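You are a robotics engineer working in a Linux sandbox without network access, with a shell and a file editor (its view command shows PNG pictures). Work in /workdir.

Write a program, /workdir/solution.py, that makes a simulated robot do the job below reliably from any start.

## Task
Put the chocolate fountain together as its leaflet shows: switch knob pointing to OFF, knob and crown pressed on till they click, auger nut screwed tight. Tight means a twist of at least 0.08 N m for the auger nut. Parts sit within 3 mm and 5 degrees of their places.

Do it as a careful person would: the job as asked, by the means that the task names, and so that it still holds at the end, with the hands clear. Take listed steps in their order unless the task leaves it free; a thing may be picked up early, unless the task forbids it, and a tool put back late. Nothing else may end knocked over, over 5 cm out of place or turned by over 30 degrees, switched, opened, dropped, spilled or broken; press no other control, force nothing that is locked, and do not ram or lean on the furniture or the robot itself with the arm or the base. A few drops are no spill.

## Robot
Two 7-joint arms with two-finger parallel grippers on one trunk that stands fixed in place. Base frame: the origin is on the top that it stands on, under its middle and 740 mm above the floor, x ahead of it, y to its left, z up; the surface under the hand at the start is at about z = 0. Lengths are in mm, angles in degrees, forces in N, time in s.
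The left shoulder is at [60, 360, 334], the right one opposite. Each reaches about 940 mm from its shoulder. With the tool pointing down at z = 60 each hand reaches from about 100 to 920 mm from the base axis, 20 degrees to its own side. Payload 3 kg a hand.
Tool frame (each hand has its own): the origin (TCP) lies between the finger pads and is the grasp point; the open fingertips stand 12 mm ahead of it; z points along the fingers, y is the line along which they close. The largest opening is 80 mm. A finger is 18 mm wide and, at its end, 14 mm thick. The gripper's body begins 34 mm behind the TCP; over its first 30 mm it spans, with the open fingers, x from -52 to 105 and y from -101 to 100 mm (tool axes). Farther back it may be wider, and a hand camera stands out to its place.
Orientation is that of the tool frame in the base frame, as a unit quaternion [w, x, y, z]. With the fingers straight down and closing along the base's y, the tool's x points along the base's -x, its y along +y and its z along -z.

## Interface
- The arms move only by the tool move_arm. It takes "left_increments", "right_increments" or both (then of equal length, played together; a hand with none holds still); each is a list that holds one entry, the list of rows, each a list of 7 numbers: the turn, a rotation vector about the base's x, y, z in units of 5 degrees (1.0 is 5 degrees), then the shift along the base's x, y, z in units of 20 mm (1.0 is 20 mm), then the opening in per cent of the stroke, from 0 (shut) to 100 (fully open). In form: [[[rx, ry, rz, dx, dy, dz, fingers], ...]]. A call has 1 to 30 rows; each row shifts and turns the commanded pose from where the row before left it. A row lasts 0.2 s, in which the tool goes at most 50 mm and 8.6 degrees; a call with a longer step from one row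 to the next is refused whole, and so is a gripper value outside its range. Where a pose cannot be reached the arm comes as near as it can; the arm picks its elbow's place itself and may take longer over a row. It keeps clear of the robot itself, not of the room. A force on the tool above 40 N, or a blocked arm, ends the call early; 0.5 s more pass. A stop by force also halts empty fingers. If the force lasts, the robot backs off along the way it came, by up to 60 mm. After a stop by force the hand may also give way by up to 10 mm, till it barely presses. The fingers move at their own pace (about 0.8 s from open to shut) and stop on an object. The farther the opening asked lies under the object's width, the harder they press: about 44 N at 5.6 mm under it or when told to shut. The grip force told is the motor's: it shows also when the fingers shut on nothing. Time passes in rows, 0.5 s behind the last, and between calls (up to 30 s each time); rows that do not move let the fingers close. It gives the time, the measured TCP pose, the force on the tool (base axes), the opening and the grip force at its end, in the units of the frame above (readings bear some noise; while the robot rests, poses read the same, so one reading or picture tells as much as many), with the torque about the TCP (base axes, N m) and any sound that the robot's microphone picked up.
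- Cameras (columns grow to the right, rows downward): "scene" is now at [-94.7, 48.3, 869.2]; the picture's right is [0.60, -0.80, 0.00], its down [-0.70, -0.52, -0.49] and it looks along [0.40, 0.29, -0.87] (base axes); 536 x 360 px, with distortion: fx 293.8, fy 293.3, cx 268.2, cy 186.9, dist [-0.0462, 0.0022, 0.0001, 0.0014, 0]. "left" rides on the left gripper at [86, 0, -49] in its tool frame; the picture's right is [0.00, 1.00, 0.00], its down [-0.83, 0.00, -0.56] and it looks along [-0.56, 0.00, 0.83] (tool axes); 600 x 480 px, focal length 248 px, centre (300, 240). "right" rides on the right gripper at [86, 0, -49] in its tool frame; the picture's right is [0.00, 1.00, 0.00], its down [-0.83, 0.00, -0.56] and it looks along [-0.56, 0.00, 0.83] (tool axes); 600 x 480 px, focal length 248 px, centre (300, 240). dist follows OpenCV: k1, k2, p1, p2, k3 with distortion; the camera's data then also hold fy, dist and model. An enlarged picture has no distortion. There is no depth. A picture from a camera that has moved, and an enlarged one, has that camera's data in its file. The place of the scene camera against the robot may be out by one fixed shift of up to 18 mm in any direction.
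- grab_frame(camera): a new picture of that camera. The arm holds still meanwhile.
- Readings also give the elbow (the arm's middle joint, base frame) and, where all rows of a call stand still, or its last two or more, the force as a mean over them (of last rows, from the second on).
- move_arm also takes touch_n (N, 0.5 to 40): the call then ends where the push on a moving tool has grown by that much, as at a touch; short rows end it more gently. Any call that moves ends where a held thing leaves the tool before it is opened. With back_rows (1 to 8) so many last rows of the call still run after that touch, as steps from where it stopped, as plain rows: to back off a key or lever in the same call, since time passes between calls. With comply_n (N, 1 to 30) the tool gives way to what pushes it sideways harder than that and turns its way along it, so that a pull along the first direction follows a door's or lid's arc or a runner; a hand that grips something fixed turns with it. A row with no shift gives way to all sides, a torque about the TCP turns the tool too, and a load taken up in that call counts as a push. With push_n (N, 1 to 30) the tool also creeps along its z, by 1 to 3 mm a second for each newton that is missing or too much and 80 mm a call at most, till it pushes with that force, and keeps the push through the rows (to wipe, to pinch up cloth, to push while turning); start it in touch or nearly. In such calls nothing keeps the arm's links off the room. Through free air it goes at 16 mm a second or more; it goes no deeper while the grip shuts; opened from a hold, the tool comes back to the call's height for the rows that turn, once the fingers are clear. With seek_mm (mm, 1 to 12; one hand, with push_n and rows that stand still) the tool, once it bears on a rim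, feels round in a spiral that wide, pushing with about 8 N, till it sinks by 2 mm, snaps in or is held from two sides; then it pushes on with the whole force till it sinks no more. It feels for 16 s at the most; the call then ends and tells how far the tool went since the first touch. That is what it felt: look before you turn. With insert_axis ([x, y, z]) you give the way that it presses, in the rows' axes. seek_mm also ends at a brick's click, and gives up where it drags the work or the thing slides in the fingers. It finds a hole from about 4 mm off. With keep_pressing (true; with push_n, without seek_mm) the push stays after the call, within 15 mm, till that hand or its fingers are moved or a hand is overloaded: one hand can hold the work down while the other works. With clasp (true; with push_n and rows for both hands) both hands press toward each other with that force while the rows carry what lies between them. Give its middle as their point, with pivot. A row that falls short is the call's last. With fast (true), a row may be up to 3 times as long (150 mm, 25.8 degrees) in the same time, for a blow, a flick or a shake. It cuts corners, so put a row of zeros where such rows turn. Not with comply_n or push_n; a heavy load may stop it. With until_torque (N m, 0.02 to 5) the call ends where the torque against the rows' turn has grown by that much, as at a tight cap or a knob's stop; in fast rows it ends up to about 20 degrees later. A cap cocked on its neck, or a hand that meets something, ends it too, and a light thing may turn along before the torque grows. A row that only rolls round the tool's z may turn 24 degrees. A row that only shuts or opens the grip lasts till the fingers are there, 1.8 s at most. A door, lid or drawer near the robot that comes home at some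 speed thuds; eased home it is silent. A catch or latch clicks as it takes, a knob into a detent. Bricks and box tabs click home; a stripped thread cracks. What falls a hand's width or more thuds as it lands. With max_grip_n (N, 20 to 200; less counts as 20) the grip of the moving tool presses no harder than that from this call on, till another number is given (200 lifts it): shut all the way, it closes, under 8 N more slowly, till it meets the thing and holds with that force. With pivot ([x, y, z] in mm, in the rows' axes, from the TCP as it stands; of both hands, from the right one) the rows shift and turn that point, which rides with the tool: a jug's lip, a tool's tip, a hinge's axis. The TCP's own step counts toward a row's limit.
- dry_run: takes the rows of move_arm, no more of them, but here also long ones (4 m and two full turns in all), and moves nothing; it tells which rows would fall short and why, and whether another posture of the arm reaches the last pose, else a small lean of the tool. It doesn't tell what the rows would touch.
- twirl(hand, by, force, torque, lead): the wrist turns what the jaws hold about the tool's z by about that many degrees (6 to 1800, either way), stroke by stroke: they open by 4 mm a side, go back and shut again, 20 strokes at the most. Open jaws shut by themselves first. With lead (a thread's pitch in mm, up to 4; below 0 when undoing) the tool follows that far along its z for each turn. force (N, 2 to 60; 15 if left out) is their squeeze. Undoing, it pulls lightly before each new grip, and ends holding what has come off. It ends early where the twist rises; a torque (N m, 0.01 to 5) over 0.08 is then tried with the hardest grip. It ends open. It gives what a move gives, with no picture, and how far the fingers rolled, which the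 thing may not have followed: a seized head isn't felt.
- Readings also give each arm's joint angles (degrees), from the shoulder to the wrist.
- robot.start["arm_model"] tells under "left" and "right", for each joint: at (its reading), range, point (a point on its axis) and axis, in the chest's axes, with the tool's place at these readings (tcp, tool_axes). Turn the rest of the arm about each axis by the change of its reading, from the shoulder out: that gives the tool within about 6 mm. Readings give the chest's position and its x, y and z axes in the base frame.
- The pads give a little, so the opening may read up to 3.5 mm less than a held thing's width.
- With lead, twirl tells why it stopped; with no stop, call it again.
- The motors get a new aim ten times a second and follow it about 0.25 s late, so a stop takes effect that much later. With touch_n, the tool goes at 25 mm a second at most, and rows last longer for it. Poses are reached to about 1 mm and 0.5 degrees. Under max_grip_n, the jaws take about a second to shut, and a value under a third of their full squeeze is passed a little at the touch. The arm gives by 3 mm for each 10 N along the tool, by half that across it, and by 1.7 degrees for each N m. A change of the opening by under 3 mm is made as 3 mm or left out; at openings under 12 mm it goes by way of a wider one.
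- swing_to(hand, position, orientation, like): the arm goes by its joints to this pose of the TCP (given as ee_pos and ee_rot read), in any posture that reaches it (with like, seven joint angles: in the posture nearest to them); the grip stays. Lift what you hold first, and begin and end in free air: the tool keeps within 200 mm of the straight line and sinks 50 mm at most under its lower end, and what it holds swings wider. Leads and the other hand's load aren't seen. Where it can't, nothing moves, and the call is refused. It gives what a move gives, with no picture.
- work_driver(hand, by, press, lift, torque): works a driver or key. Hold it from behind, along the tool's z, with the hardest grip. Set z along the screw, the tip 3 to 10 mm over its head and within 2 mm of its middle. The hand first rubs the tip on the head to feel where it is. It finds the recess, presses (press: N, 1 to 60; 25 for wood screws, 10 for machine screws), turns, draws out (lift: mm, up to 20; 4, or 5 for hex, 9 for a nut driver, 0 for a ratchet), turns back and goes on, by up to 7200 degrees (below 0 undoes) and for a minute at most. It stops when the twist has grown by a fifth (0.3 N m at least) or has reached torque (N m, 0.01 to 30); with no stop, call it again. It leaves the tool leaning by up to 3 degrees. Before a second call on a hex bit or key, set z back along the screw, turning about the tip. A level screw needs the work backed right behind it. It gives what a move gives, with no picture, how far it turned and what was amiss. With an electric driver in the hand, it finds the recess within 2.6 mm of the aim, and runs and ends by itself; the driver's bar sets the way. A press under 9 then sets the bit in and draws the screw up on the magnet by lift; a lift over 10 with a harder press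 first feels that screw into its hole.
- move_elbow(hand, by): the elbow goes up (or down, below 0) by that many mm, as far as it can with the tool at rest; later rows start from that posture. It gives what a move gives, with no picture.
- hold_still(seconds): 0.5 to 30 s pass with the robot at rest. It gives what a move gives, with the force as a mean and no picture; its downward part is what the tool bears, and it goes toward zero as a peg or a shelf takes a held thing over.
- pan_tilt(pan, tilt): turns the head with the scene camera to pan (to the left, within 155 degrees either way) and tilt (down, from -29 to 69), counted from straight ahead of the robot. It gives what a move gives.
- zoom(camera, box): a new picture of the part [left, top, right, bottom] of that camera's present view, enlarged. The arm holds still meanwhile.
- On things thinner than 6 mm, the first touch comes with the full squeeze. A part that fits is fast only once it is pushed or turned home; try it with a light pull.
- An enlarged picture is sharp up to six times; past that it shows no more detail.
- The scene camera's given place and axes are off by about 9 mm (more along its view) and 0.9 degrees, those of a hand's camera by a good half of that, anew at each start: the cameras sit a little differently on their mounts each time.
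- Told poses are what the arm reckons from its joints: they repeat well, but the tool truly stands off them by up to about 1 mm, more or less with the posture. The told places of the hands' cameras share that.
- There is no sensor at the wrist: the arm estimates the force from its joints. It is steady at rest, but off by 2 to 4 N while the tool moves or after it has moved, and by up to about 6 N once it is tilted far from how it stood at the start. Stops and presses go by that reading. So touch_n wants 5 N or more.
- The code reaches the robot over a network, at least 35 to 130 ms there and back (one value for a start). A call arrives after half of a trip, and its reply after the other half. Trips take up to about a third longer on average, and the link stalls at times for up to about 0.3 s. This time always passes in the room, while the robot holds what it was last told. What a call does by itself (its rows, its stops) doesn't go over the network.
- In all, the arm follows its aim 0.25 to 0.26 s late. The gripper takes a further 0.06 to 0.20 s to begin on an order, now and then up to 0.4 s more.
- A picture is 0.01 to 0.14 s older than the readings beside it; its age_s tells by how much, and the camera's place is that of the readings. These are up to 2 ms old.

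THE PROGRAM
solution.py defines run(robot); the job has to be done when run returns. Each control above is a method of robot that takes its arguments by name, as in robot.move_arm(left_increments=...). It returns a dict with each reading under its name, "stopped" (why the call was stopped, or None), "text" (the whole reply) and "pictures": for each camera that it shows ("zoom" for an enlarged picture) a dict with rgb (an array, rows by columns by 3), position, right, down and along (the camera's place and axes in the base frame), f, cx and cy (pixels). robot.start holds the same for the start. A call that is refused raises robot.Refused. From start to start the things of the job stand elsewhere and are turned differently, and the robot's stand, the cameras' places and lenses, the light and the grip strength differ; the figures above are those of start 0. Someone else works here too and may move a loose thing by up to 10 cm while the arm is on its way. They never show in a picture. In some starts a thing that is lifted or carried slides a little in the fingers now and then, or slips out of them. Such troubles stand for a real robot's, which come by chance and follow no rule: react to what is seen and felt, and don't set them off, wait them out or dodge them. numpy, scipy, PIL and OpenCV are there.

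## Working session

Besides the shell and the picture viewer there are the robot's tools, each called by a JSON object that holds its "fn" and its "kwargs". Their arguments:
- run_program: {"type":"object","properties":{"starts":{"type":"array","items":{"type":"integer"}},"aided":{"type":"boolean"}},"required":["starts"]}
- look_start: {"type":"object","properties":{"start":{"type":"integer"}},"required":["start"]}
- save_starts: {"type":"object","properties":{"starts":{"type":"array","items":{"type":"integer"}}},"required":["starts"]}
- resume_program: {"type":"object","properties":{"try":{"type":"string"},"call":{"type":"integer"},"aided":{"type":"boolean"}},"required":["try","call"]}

Start 0 reads:
t: 0.0
left_ee_pos: [68.9, 779.6, 334.8]
left_ee_rot: [0.0, 0.0, 1.0, 0.0]
left_wrist_force: [0.0, 0.0, 0.0]
left_torque: [0.0, 0.0, 0.0]
left_finger_gap: 80.0
left_grip_force: 0.2
left_joint angles: [-87.6, -22.3, -1.1, 141.6, -0.5, 60.8, -88.4]
left_elbow: [57.0, 317.1, 657.8]
right_ee_pos: [484.7, 20.9, 258.9]
right_ee_rot: [0.0, 0.0, 1.0, 0.0]
right_wrist_force: [0.0, 0.0, 0.0]
right_torque: [0.0, 0.0, 0.0]
right_finger_gap: 80.0
right_grip_force: 0.1
right_joint angles: [36.7, 8.4, 5.3, 119.2, -1.0, 52.4, 42.6]
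right_elbow: [157.9, -278.0, 635.0]
chest position: [0.0, -0.1, 333.9]
chest axes: [[1.0, 0.0, 0.0], [0.0, 1.0, 0.0], [0.0, 0.0, 1.0]]
head pan, tilt: [36.5, 60.5]
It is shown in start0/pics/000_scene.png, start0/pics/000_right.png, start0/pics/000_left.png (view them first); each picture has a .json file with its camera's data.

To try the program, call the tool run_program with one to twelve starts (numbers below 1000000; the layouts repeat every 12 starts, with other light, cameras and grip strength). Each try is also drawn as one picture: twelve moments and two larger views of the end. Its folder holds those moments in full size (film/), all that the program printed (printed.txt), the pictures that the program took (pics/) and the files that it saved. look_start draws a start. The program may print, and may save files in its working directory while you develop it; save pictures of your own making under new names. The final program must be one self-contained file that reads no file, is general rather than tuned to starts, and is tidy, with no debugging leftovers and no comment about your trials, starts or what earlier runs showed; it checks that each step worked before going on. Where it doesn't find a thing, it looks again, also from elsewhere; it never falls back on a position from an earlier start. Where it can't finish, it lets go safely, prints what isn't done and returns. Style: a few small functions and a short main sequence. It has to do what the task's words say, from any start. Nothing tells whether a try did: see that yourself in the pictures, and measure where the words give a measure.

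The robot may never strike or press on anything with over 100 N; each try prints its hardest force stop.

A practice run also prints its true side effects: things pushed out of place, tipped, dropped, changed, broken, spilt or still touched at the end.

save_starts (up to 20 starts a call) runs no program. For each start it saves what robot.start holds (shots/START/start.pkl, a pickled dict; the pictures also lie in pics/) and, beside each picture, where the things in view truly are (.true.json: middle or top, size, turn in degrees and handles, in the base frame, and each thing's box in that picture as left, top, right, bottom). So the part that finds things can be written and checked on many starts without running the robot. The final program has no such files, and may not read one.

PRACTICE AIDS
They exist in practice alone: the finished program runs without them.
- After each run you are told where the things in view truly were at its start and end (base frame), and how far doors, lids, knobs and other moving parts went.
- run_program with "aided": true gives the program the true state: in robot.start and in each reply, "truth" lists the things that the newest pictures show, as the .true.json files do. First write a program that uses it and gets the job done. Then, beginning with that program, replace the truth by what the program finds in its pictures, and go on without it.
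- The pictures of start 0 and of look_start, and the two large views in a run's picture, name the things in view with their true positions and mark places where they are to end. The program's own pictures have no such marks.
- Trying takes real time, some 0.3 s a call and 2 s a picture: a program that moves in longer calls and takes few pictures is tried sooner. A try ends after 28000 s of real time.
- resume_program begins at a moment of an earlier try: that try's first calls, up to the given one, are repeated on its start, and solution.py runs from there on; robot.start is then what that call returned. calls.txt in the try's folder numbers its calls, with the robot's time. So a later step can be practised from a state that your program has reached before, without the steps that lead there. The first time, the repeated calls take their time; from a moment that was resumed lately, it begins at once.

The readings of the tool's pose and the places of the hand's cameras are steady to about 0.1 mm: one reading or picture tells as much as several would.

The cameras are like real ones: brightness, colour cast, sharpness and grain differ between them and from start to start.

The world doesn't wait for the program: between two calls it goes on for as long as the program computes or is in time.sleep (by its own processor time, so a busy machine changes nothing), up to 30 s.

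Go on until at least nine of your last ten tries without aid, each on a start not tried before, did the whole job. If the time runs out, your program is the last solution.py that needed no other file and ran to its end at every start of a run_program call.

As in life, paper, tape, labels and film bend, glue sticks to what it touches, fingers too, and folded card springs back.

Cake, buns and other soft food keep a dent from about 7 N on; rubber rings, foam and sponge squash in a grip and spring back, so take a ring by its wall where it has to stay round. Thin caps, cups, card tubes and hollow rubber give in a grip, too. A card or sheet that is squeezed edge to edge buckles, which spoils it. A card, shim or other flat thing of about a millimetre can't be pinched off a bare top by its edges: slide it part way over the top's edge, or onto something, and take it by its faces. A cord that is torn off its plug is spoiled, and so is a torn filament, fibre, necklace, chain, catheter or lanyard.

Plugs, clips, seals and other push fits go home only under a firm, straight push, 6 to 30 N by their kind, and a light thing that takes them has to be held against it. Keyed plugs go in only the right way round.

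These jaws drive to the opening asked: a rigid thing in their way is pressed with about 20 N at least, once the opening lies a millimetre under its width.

```bash
cd /workdir; ls -laR . | head -60; cat start0/pics/*.json; nproc; free -g; python3 -c "import cv2, scipy, numpy; print(cv2.__version__, scipy.__version__, numpy.__version__)"
```

```text
.:
total 16
drwxr-xr-x  4 agent agent 4096 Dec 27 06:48 .
drwxr-xr-x 22 root  root  4096 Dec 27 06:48 ..
drwxr-xr-x  2 agent agent 4096 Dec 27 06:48 pics
drwxr-xr-x  3 agent agent 4096 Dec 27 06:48 start0

./pics:
total 8
drwxr-xr-x 2 agent agent 4096 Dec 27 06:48 .
drwxr-xr-x 4 agent agent 4096 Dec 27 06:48 ..

./start0:
total 12
drwxr-xr-x 3 agent agent 4096 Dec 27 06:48 .
drwxr-xr-x 4 agent agent 4096 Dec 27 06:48 ..
drwxr-xr-x 2 agent agent 4096 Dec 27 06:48 pics

./start0/pics:
total 1132
drwxr-xr-x 2 agent agent   4096 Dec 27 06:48 .
drwxr-xr-x 3 agent agent   4096 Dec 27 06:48 ..
-rw-r--r-- 1 agent agent    190 Jan  1  1970 000_left.json
-rw-r--r-- 1 agent agent 446631 Jan  1  1970 000_left.png
-rw-r--r-- 1 agent agent    192 Jan  1  1970 000_right.json
-rw-r--r-- 1 agent agent 369197 Jan  1  1970 000_right.png
-rw-r--r-- 1 agent agent    271 Jan  1  1970 000_scene.json
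-rw-r--r-- 1 agent agent 314387 Jan  1  1970 000_scene.png
{"position": [-16.5, 779.7, 383.8], "right": [0.0017, 1.0, -0.0005], "down": [0.8265, -0.001, 0.563], "along": [0.563, -0.0014, -0.8264], "f": 247.8, "cx": 300.0, "cy": 240.0, "age_s": 0.04}{"position": [399.5, 20.1, 307.4], "right": [0.0005, 1.0, 0.0002], "down": [0.8263, -0.0006, 0.5632], "along": [0.5632, -0.0001, -0.8263], "f": 247.8, "cx": 300.0, "cy": 240.0, "age_s": 0.032}{"position": [-94.7, 48.3, 869.2], "right": [0.5951, -0.8037, 0.0], "down": [-0.6996, -0.518, -0.4922], "along": [0.3955, 0.2929, -0.8705], "f": 293.8, "cx": 268.2, "cy": 186.9, "fy": 293.3, "dist": [-0.0462, 0.0022, 0.0001, 0.0014, 0], "model": "radial", "age_s": 0.042}2
               total        used        free      shared  buff/cache   available
Mem:               3           0           3           0           0           3
Swap:              0           0           0
4.12.0 1.16.1 2.3.5
```

View /workdir/start0/pics/000_scene.png

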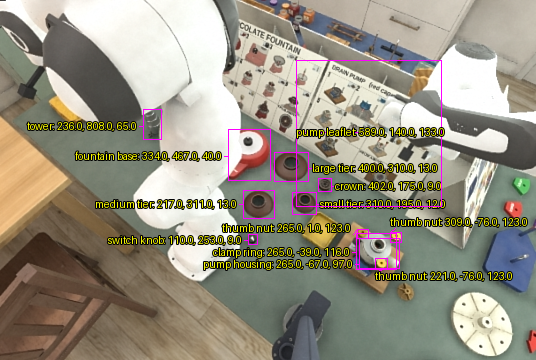

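View /workdir/start0/pics/000_right.png

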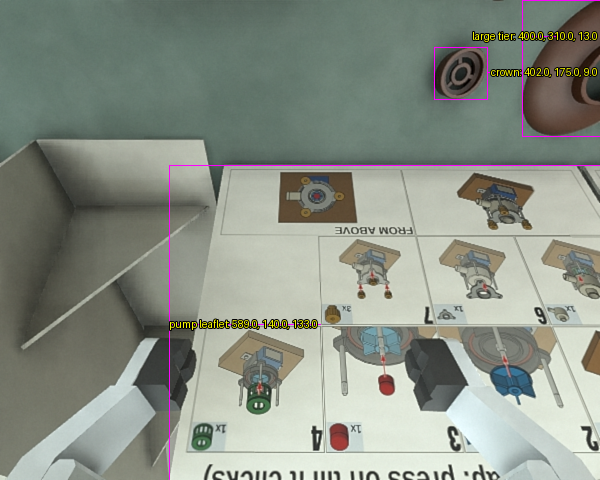

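View /workdir/start0/pics/000_left.png

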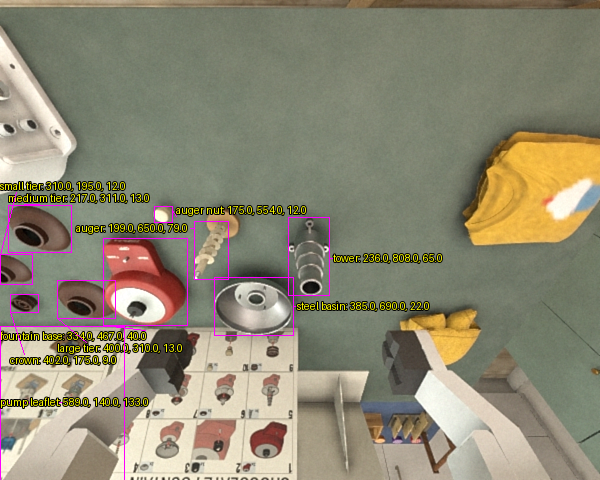

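{"fn": "save_starts", "kwargs": {"starts": [0,1,2,3,4,5,6,7,8,9,10,11]}}

```text
shots/0: start.pkl, pics/000_scene.true.json, pics/000_right.true.json, pics/000_left.true.json
shots/1: start.pkl, pics/000_scene.true.json, pics/000_right.true.json, pics/000_left.true.json
shots/2: start.pkl, pics/000_scene.true.json, pics/000_right.true.json, pics/000_left.true.json
shots/3: start.pkl, pics/000_scene.true.json, pics/000_right.true.json, pics/000_left.true.json
shots/4: start.pkl, pics/000_scene.true.json, pics/000_right.true.json, pics/000_left.true.json
shots/5: start.pkl, pics/000_scene.true.json, pics/000_right.true.json, pics/000_left.true.json
shots/6: start.pkl, pics/000_scene.true.json, pics/000_right.true.json, pics/000_left.true.json
shots/7: start.pkl, pics/000_scene.true.json, pics/000_right.true.json, pics/000_left.true.json
shots/8: start.pkl, pics/000_scene.true.json, pics/000_right.true.json, pics/000_left.true.json
shots/9: start.pkl, pics/000_scene.true.json, pics/000_right.true.json, pics/000_left.true.json
shots/10: start.pkl, pics/000_scene.true.json, pics/000_right.true.json, pics/000_left.true.json
shots/11: start.pkl, pics/000_scene.true.json, pics/000_right.true.json, pics/000_left.true.json
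```

{"fn": "look_start", "kwargs": {"start": 1}}

```text
t: 0.0
left_ee_pos: [68.3, 779.7, 257.7]
left_ee_rot: [-0.001, 0.001, 1.0, 0.0]
left_wrist_force: [0.0, 0.0, 0.0]
left_torque: [0.0, 0.0, 0.0]
left_finger_gap: 79.9
left_grip_force: 0.0
left_joint angles: [-89.5, -16.1, 0.7, 148.2, 0.2, 48.0, -89.0]
left_elbow: [61.2, 351.0, 661.0]
right_ee_pos: [561.9, 16.5, 285.9]
right_ee_rot: [0.0, 0.001, 1.0, 0.0]
right_wrist_force: [0.0, 0.0, 0.0]
right_torque: [0.0, 0.0, 0.0]
right_finger_gap: 79.9
right_grip_force: 0.1
right_joint angles: [32.6, 16.0, 4.7, 104.3, -1.5, 59.7, 37.9]
right_elbow: [196.1, -265.0, 615.1]
chest position: [0.0, -0.1, 334.0]
chest axes: [[1.0, -0.0004, 0.0], [0.0004, 1.0, 0.0], [0.0, 0.0, 1.0]]
head pan, tilt: [46.6, 52.8]
pictures: runs/002_start1/pics/000_scene.png, runs/002_start1/pics/000_right.png, runs/002_start1/pics/000_left.png
```

```bash
cd /workdir; python3 - <<'E'
import json,pickle
for c in ['scene','left','right']:
    print(c)
    for t in json.load(open(f'shots/0/pics/000_{c}.true.json')) if isinstance(json.load(open(f'shots/0/pics/000_{c}.true.json')),list) else [json.load(open(f'shots/0/pics/000_{c}.true.json'))]:
        print('  ',t)
s=pickle.load(open('shots/0/start.pkl','rb'))
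for k,v in s.items():
    if k=='pictures':
        for kk,vv in v.items(): print(kk,{a:(b.shape if a=='rgb' else b) for a,b in vv.items()})
    else: print(k,v)
E
```

```text
scene
   {'time_s': 0.0, 'things': [{'name': 'fountain base', 'centre': [334.0, 467.0, 40.0], 'size': [150.0, 205.0, 80.0], 'yaw': -92.0, 'tilt': 0, 'foot_top_z': [0.0, 80.0], 'box': [228, 129, 270, 180]}, {'name': 'steel basin', 'centre': [385.0, 690.0, 22.0], 'size': [160.0, 160.0, 44.0], 'yaw': -65.0, 'tilt': 0, 'foot_top_z': [0.0, 44.0]}, {'name': 'auger', 'centre': [199.0, 650.0, 79.0], 'size': [24.0, 24.0, 134.0], 'yaw': -86.0, 'tilt': 0, 'foot_top_z': [12.0, 146.0]}, {'name': 'tower', 'centre': [236.0, 808.0, 65.0], 'size': [75.0, 69.0, 130.0], 'yaw': -31.0, 'tilt': 0, 'foot_top_z': [0.0, 130.0], 'box': [143, 109, 161, 139]}, {'name': 'large tier', 'centre': [400.0, 310.0, 13.0], 'size': [120.0, 120.0, 26.0], 'yaw': -90.0, 'tilt': 0, 'foot_top_z': [0.0, 26.0], 'box': [274, 152, 308, 181]}, {'name': 'medium tier', 'centre': [217.0, 311.0, 13.0], 'size': [98.0, 98.0, 25.0], 'yaw': -100.0, 'tilt': 0, 'foot_top_z': [0.0, 25.0], 'box': [243, 190, 274, 218]}, {'name': 'small tier', 'centre': [310.0, 195.0, 12.0], 'size': [76.0, 76.0, 24.0], 'yaw': -90.0, 'tilt': 0, 'foot_top_z': [0.0, 24.0], 'box': [292, 192, 316, 214]}, {'name': 'switch knob', 'centre': [110.0, 253.0, 9.0], 'size': [28.0, 28.0, 17.0], 'yaw': -20.0, 'tilt': 0, 'foot_top_z': [0.0, 17.0], 'box': [248, 234, 257, 244]}, {'name': 'crown', 'centre': [402.0, 175.0, 9.0], 'size': [41.0, 41.0, 18.0], 'yaw': -70.0, 'tilt': 0, 'foot_top_z': [0.0, 18.0], 'box': [318, 178, 331, 191]}, {'name': 'auger nut', 'centre': [175.0, 554.0, 12.0], 'size': [24.0, 24.0, 24.0], 'yaw': -99.0, 'tilt': 0, 'foot_top_z': [0.0, 24.0]}, {'name': 'pump leaflet',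 'centre': [589.0, 140.0, 133.0], 'size': [420.0, 193.0, 265.0], 'yaw': -90.0, 'tilt': 0, 'foot_top_z': [0.0, 265.0], 'box': [296, 60, 441, 206]}, {'name': 'thumb nut', 'centre': [309.0, -76.0, 123.0], 'size': [24.0, 24.0, 21.0], 'yaw': -90.0, 'tilt': 0, 'foot_top_z': [113.0, 134.0], 'box': [390, 232, 401, 242]}, {'name': 'thumb nut', 'centre': [265.0, 1.0, 123.0], 'size': [24.0, 24.0, 21.0], 'yaw': -90.0, 'tilt': 0, 'foot_top_z': [113.0, 134.0], 'box': [357, 229, 368, 238]}, {'name': 'clamp ring', 'centre': [265.0, -39.0, 116.0], 'size': [97.0, 108.0, 15.0], 'yaw': -90.0, 'tilt': 0, 'foot_top_z': [109.0, 124.0], 'box': [356, 233, 396, 269]}, {'name': 'pump housing', 'centre': [265.0, -67.0, 97.0], 'size': [108.0, 75.0, 61.0], 'yaw': -90.0, 'tilt': 0, 'foot_top_z': [66.0, 127.0], 'box': [359, 238, 399, 268]}, {'name': 'thumb nut', 'centre': [221.0, -76.0, 123.0], 'size': [24.0, 24.0, 21.0], 'yaw': -90.0, 'tilt': 0, 'foot_top_z': [113.0, 134.0], 'box': [375, 258, 387, 269]}]}
left
   {'time_s': 0.0, 'things': [{'name': 'fountain base', 'centre': [334.0, 467.0, 40.0], 'size': [150.0, 205.0, 80.0], 'yaw': -92.0, 'tilt': 0, 'foot_top_z': [0.0, 80.0], 'box': [103, 238, 187, 325]}, {'name': 'steel basin', 'centre': [385.0, 690.0, 22.0], 'size': [160.0, 160.0, 44.0], 'yaw': -65.0, 'tilt': 0, 'foot_top_z': [0.0, 44.0], 'box': [214, 277, 293, 335]}, {'name': 'auger', 'centre': [199.0, 650.0, 79.0], 'size': [24.0, 24.0, 134.0], 'yaw': -86.0, 'tilt': 0, 'foot_top_z': [12.0, 146.0], 'box': [194, 221, 228, 279]}, {'name': 'tower', 'centre': [236.0, 808.0, 65.0], 'size': [75.0, 69.0, 130.0], 'yaw': -31.0, 'tilt': 0, 'foot_top_z': [0.0, 130.0], 'box': [288, 217, 329, 295]}, {'name': 'large tier', 'centre': [400.0, 310.0, 13.0], 'size': [120.0, 120.0, 26.0], 'yaw': -90.0, 'tilt': 0, 'foot_top_z':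 [0.0, 26.0], 'box': [57, 280, 115, 318]}, {'name': 'medium tier', 'centre': [217.0, 311.0, 13.0], 'size': [98.0, 98.0, 25.0], 'yaw': -100.0, 'tilt': 0, 'foot_top_z': [0.0, 25.0], 'box': [8, 205, 71, 252]}, {'name': 'small tier', 'centre': [310.0, 195.0, 12.0], 'size': [76.0, 76.0, 24.0], 'yaw': -90.0, 'tilt': 0, 'foot_top_z': [0.0, 24.0], 'box': [0, 254, 32, 284]}, {'name': 'switch knob', 'centre': [110.0, 253.0, 9.0], 'size': [28.0, 28.0, 17.0], 'yaw': -20.0, 'tilt': 0, 'foot_top_z': [0.0, 17.0]}, {'name': 'crown', 'centre': [402.0, 175.0, 9.0], 'size': [41.0, 41.0, 18.0], 'yaw': -70.0, 'tilt': 0, 'foot_top_z': [0.0, 18.0], 'box': [10, 294, 38, 312]}, {'name': 'auger nut', 'centre': [175.0, 554.0, 12.0], 'size': [24.0, 24.0, 24.0], 'yaw': -99.0, 'tilt': 0, 'foot_top_z': [0.0, 24.0], 'box': [154, 206, 172, 222]}, {'name': 'pump leaflet', 'centre': [589.0, 140.0, 133.0], 'size': [420.0, 193.0, 265.0], 'yaw': -90.0, 'tilt': 0, 'foot_top_z': [0.0, 265.0], 'box': [0, 326, 124, 480]}, {'name': 'thumb nut', 'centre': [309.0, -76.0, 123.0], 'size': [24.0, 24.0, 21.0], 'yaw': -90.0, 'tilt': 0, 'foot_top_z': [113.0, 134.0]}, {'name': 'thumb nut', 'centre': [265.0, 1.0, 123.0], 'size': [24.0, 24.0, 21.0], 'yaw': -90.0, 'tilt': 0, 'foot_top_z': [113.0, 134.0]}, {'name': 'clamp ring', 'centre': [265.0, -39.0, 116.0], 'size': [97.0, 108.0, 15.0], 'yaw': -90.0, 'tilt': 0, 'foot_top_z': [109.0, 124.0]}, {'name': 'pump housing', 'centre': [265.0, -67.0, 97.0], 'size': [108.0, 75.0, 61.0], 'yaw': -90.0, 'tilt': 0, 'foot_top_z': [66.0, 127.0]}, {'name': 'thumb nut', 'centre': [221.0, -76.0, 123.0], 'size': [24.0, 24.0, 21.0], 'yaw': -90.0, 'tilt': 0, 'foot_top_z': [113.0, 134.0]}]}
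right
   {'time_s': 0.0, 'things': [{'name': 'fountain base', 'centre': [334.0, 467.0, 40.0], 'size': [150.0, 205.0, 80.0], 'yaw': -92.0, 'tilt': 0, 'foot_top_z': [0.0, 80.0]}, {'name': 'steel basin', 'centre': [385.0, 690.0, 22.0], 'size': [160.0, 160.0, 44.0], 'yaw': -65.0, 'tilt': 0, 'foot_top_z': [0.0, 44.0]}, {'name': 'auger', 'centre': [199.0, 650.0, 79.0], 'size': [24.0, 24.0, 134.0], 'yaw': -86.0, 'tilt': 0, 'foot_top_z': [12.0, 146.0]}, {'name': 'tower', 'centre': [236.0, 808.0, 65.0], 'size': [75.0, 69.0, 130.0], 'yaw': -31.0, 'tilt': 0, 'foot_top_z': [0.0, 130.0]}, {'name': 'large tier', 'centre': [400.0, 310.0, 13.0], 'size': [120.0, 120.0, 26.0], 'yaw': -90.0, 'tilt': 0, 'foot_top_z': [0.0, 26.0], 'box': [522, 0, 600, 136]}, {'name': 'medium tier', 'centre': [217.0, 311.0, 13.0], 'size': [98.0, 98.0, 25.0], 'yaw': -100.0, 'tilt': 0, 'foot_top_z': [0.0, 25.0]}, {'name': 'small tier', 'centre': [310.0, 195.0, 12.0], 'size': [76.0, 76.0, 24.0], 'yaw': -90.0, 'tilt': 0, 'foot_top_z': [0.0, 24.0]}, {'name': 'switch knob', 'centre': [110.0, 253.0, 9.0], 'size': [28.0, 28.0, 17.0], 'yaw': -20.0, 'tilt': 0, 'foot_top_z': [0.0, 17.0]}, {'name': 'crown', 'centre': [402.0, 175.0, 9.0], 'size': [41.0, 41.0, 18.0], 'yaw': -70.0, 'tilt': 0, 'foot_top_z': [0.0, 18.0], 'box': [434, 47, 487, 99]}, {'name': 'auger nut', 'centre': [175.0, 554.0, 12.0], 'size': [24.0, 24.0, 24.0], 'yaw': -99.0, 'tilt': 0, 'foot_top_z': [0.0, 24.0]}, {'name': 'pump leaflet', 'centre': [589.0, 140.0, 133.0], 'size': [420.0, 193.0, 265.0], 'yaw': -90.0, 'tilt': 0, 'foot_top_z': [0.0, 265.0], 'box': [169, 165, 600, 480]}, {'name': 'thumb nut', 'centre': [309.0, -76.0, 123.0], 'size': [24.0, 24.0, 21.0], 'yaw': -90.0, 'tilt': 0, 'foot_top_z': [113.0, 134.0]}, {'name': 'thumb nut', 'centre': [265.0,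 1.0, 123.0], 'size': [24.0, 24.0, 21.0], 'yaw': -90.0, 'tilt': 0, 'foot_top_z': [113.0, 134.0]}, {'name': 'clamp ring', 'centre': [265.0, -39.0, 116.0], 'size': [97.0, 108.0, 15.0], 'yaw': -90.0, 'tilt': 0, 'foot_top_z': [109.0, 124.0]}, {'name': 'pump housing', 'centre': [265.0, -67.0, 97.0], 'size': [108.0, 75.0, 61.0], 'yaw': -90.0, 'tilt': 0, 'foot_top_z': [66.0, 127.0]}, {'name': 'thumb nut', 'centre': [221.0, -76.0, 123.0], 'size': [24.0, 24.0, 21.0], 'yaw': -90.0, 'tilt': 0, 'foot_top_z': [113.0, 134.0]}]}
stopped None
text t: 0.0
left_ee_pos: [68.9, 779.6, 334.8]
left_ee_rot: [0.0, 0.0, 1.0, 0.0]
left_wrist_force: [0.0, 0.0, 0.0]
left_torque: [0.0, 0.0, 0.0]
left_finger_gap: 80.0
left_grip_force: 0.2
left_joint angles: [-87.6, -22.3, -1.1, 141.6, -0.5, 60.8, -88.4]
left_elbow: [57.0, 317.1, 657.8]
right_ee_pos: [484.7, 20.9, 258.9]
right_ee_rot: [0.0, 0.0, 1.0, 0.0]
right_wrist_force: [0.0, 0.0, 0.0]
right_torque: [0.0, 0.0, 0.0]
right_finger_gap: 80.0
right_grip_force: 0.1
right_joint angles: [36.7, 8.4, 5.3, 119.2, -1.0, 52.4, 42.6]
right_elbow: [157.9, -278.0, 635.0]
chest position: [0.0, -0.1, 333.9]
chest axes: [[1.0, 0.0, 0.0], [0.0, 1.0, 0.0], [0.0, 0.0, 1.0]]
head pan, tilt: [36.5, 60.5]
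t 0.0
left_ee_pos [68.9, 779.6, 334.8]
left_ee_rot [0.0, 0.0, 1.0, 0.0]
left_wrist_force [0.0, 0.0, 0.0]
left_torque [0.0, 0.0, 0.0]
left_finger_gap 80.0
left_grip_force 0.2
left_joint angles [-87.6, -22.3, -1.1, 141.6, -0.5, 60.8, -88.4]
left_elbow [57.0, 317.1, 657.8]
right_ee_pos [484.7, 20.9, 258.9]
right_ee_rot [0.0, 0.0, 1.0, 0.0]
right_wrist_force [0.0, 0.0, 0.0]
right_torque [0.0, 0.0, 0.0]
right_finger_gap 80.0
right_grip_force 0.1
right_joint angles [36.7, 8.4, 5.3, 119.2, -1.0, 52.4, 42.6]
right_elbow [157.9, -278.0, 635.0]
chest position [0.0, -0.1, 333.9]
chest axes [[1.0, 0.0, 0.0], [0.0, 1.0, 0.0], [0.0, 0.0, 1.0]]
head pan, tilt [36.5, 60.5]
scene {'position': array([-94.7,  48.3, 869.2]), 'right': array([ 0.5951, -0.8037,  0.    ]), 'down': array([-0.6996, -0.518 , -0.4922]), 'along': array([ 0.3955,  0.2929, -0.8705]), 'f': 293.8, 'cx': 268.2, 'cy': 186.9, 'fy': 293.3, 'dist': array([-0.0462,  0.0022,  0.0001,  0.0014,  0.    ]), 'model': 'radial', 'age_s': 0.042, 'rgb': (360, 536, 3)}
right {'position': array([399.5,  20.1, 307.4]), 'right': array([5.e-04, 1.e+00, 2.e-04]), 'down': array([ 8.263e-01, -6.000e-04,  5.632e-01]), 'along': array([ 5.632e-01, -1.000e-04, -8.263e-01]), 'f': 247.8, 'cx': 300.0, 'cy': 240.0, 'age_s': 0.032, 'rgb': (480, 600, 3)}
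left {'position': array([-16.5, 779.7, 383.8]), 'right': array([ 1.7e-03,  1.0e+00, -5.0e-04]), 'down': array([ 0.8265, -0.001 ,  0.563 ]), 'along': array([ 0.563 , -0.0014, -0.8264]), 'f': 247.8, 'cx': 300.0, 'cy': 240.0, 'age_s': 0.04, 'rgb': (480, 600, 3)}
arm_model {'left': {'at': [-87.59, -22.28, -1.12, 141.56, -0.49, 60.77, -88.43], 'range': [[-164.0, 164.0], [-99.0, 99.0], [-164.0, 164.0], [6.0, 174.0], [-164.0, 164.0], [-33.0, 179.0], [-209.0, 119.0]], 'point': [[60.0, 360.0, 0.0], [60.0, 360.0, 0.0], [55.0, 240.3, 292.4], [56.6, 316.6, 323.7], [66.4, 691.8, 207.9], [66.4, 691.8, 207.9], [68.8, 779.7, 100.8]], 'axis': [[0.0, 0.0, -1.0], [-0.9991, 0.042, 0.0], [0.0159, 0.3788, -0.9253], [-0.9997, 0.0239, -0.0074], [-0.0244, -0.8719, 0.4891], [-0.9996, 0.028, 0.0], [0.0, 0.0008, 1.0]], 'slides': [False, False, False, False, False, False, False], 'tcp': [68.8, 779.6, 0.8], 'tool_axes': [[-1.0, 0.0006, 0.0], [0.0006, 1.0, -0.0008], [0.0, -0.0008, -1.0]]}, 'right': {'at': [36.71, 8.44, 5.32, 119.17, -0.98, 52.43, 42.56], 'range': [[-164.0, 164.0], [-99.0, 99.0], [-164.0, 164.0], [6.0, 174.0], [-164.0, 164.0], [-33.0, 179.0], [-209.0, 119.0]], 'point': [[60.0, -360.0, 0.0], [60.0, -360.0, 0.0], [97.2, -332.3, 312.6], [157.7, -277.6, 300.6], [419.9, -38.7, 131.9], [419.9, -38.7, 131.9], [484.7, 20.9, 24.9]], 'axis': [[0.0, 0.0, 1.0], [-0.5978, 0.8017, 0.0], [0.1176, 0.0877, 0.9892], [-0.6687, 0.7434, 0.0136], [0.5838, 0.5362, -0.6096], [-0.6765, 0.7365, 0.0001], [0.0, 0.0001, -1.0]], 'slides': [False, False, False, False, False, False, False], 'tcp': [484.7, 20.9, -75.1], 'tool_axes': [[-1.0, -0.0002, 0.0], [-0.0002, 1.0, 0.0001], [0.0, 0.0001, -1.0]]}}
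```

```bash
cd /workdir; mkdir -p v; python3 - <<'E'
from PIL import Image
W=Image.new('RGB',(536*3,360*4))
for i in range(12):
    W.paste(Image.open(f'shots/{i}/pics/000_scene.png'),(536*(i%3),360*(i//3)))
W.save('v/scenes.png')
E
```

```text
(no output)
```

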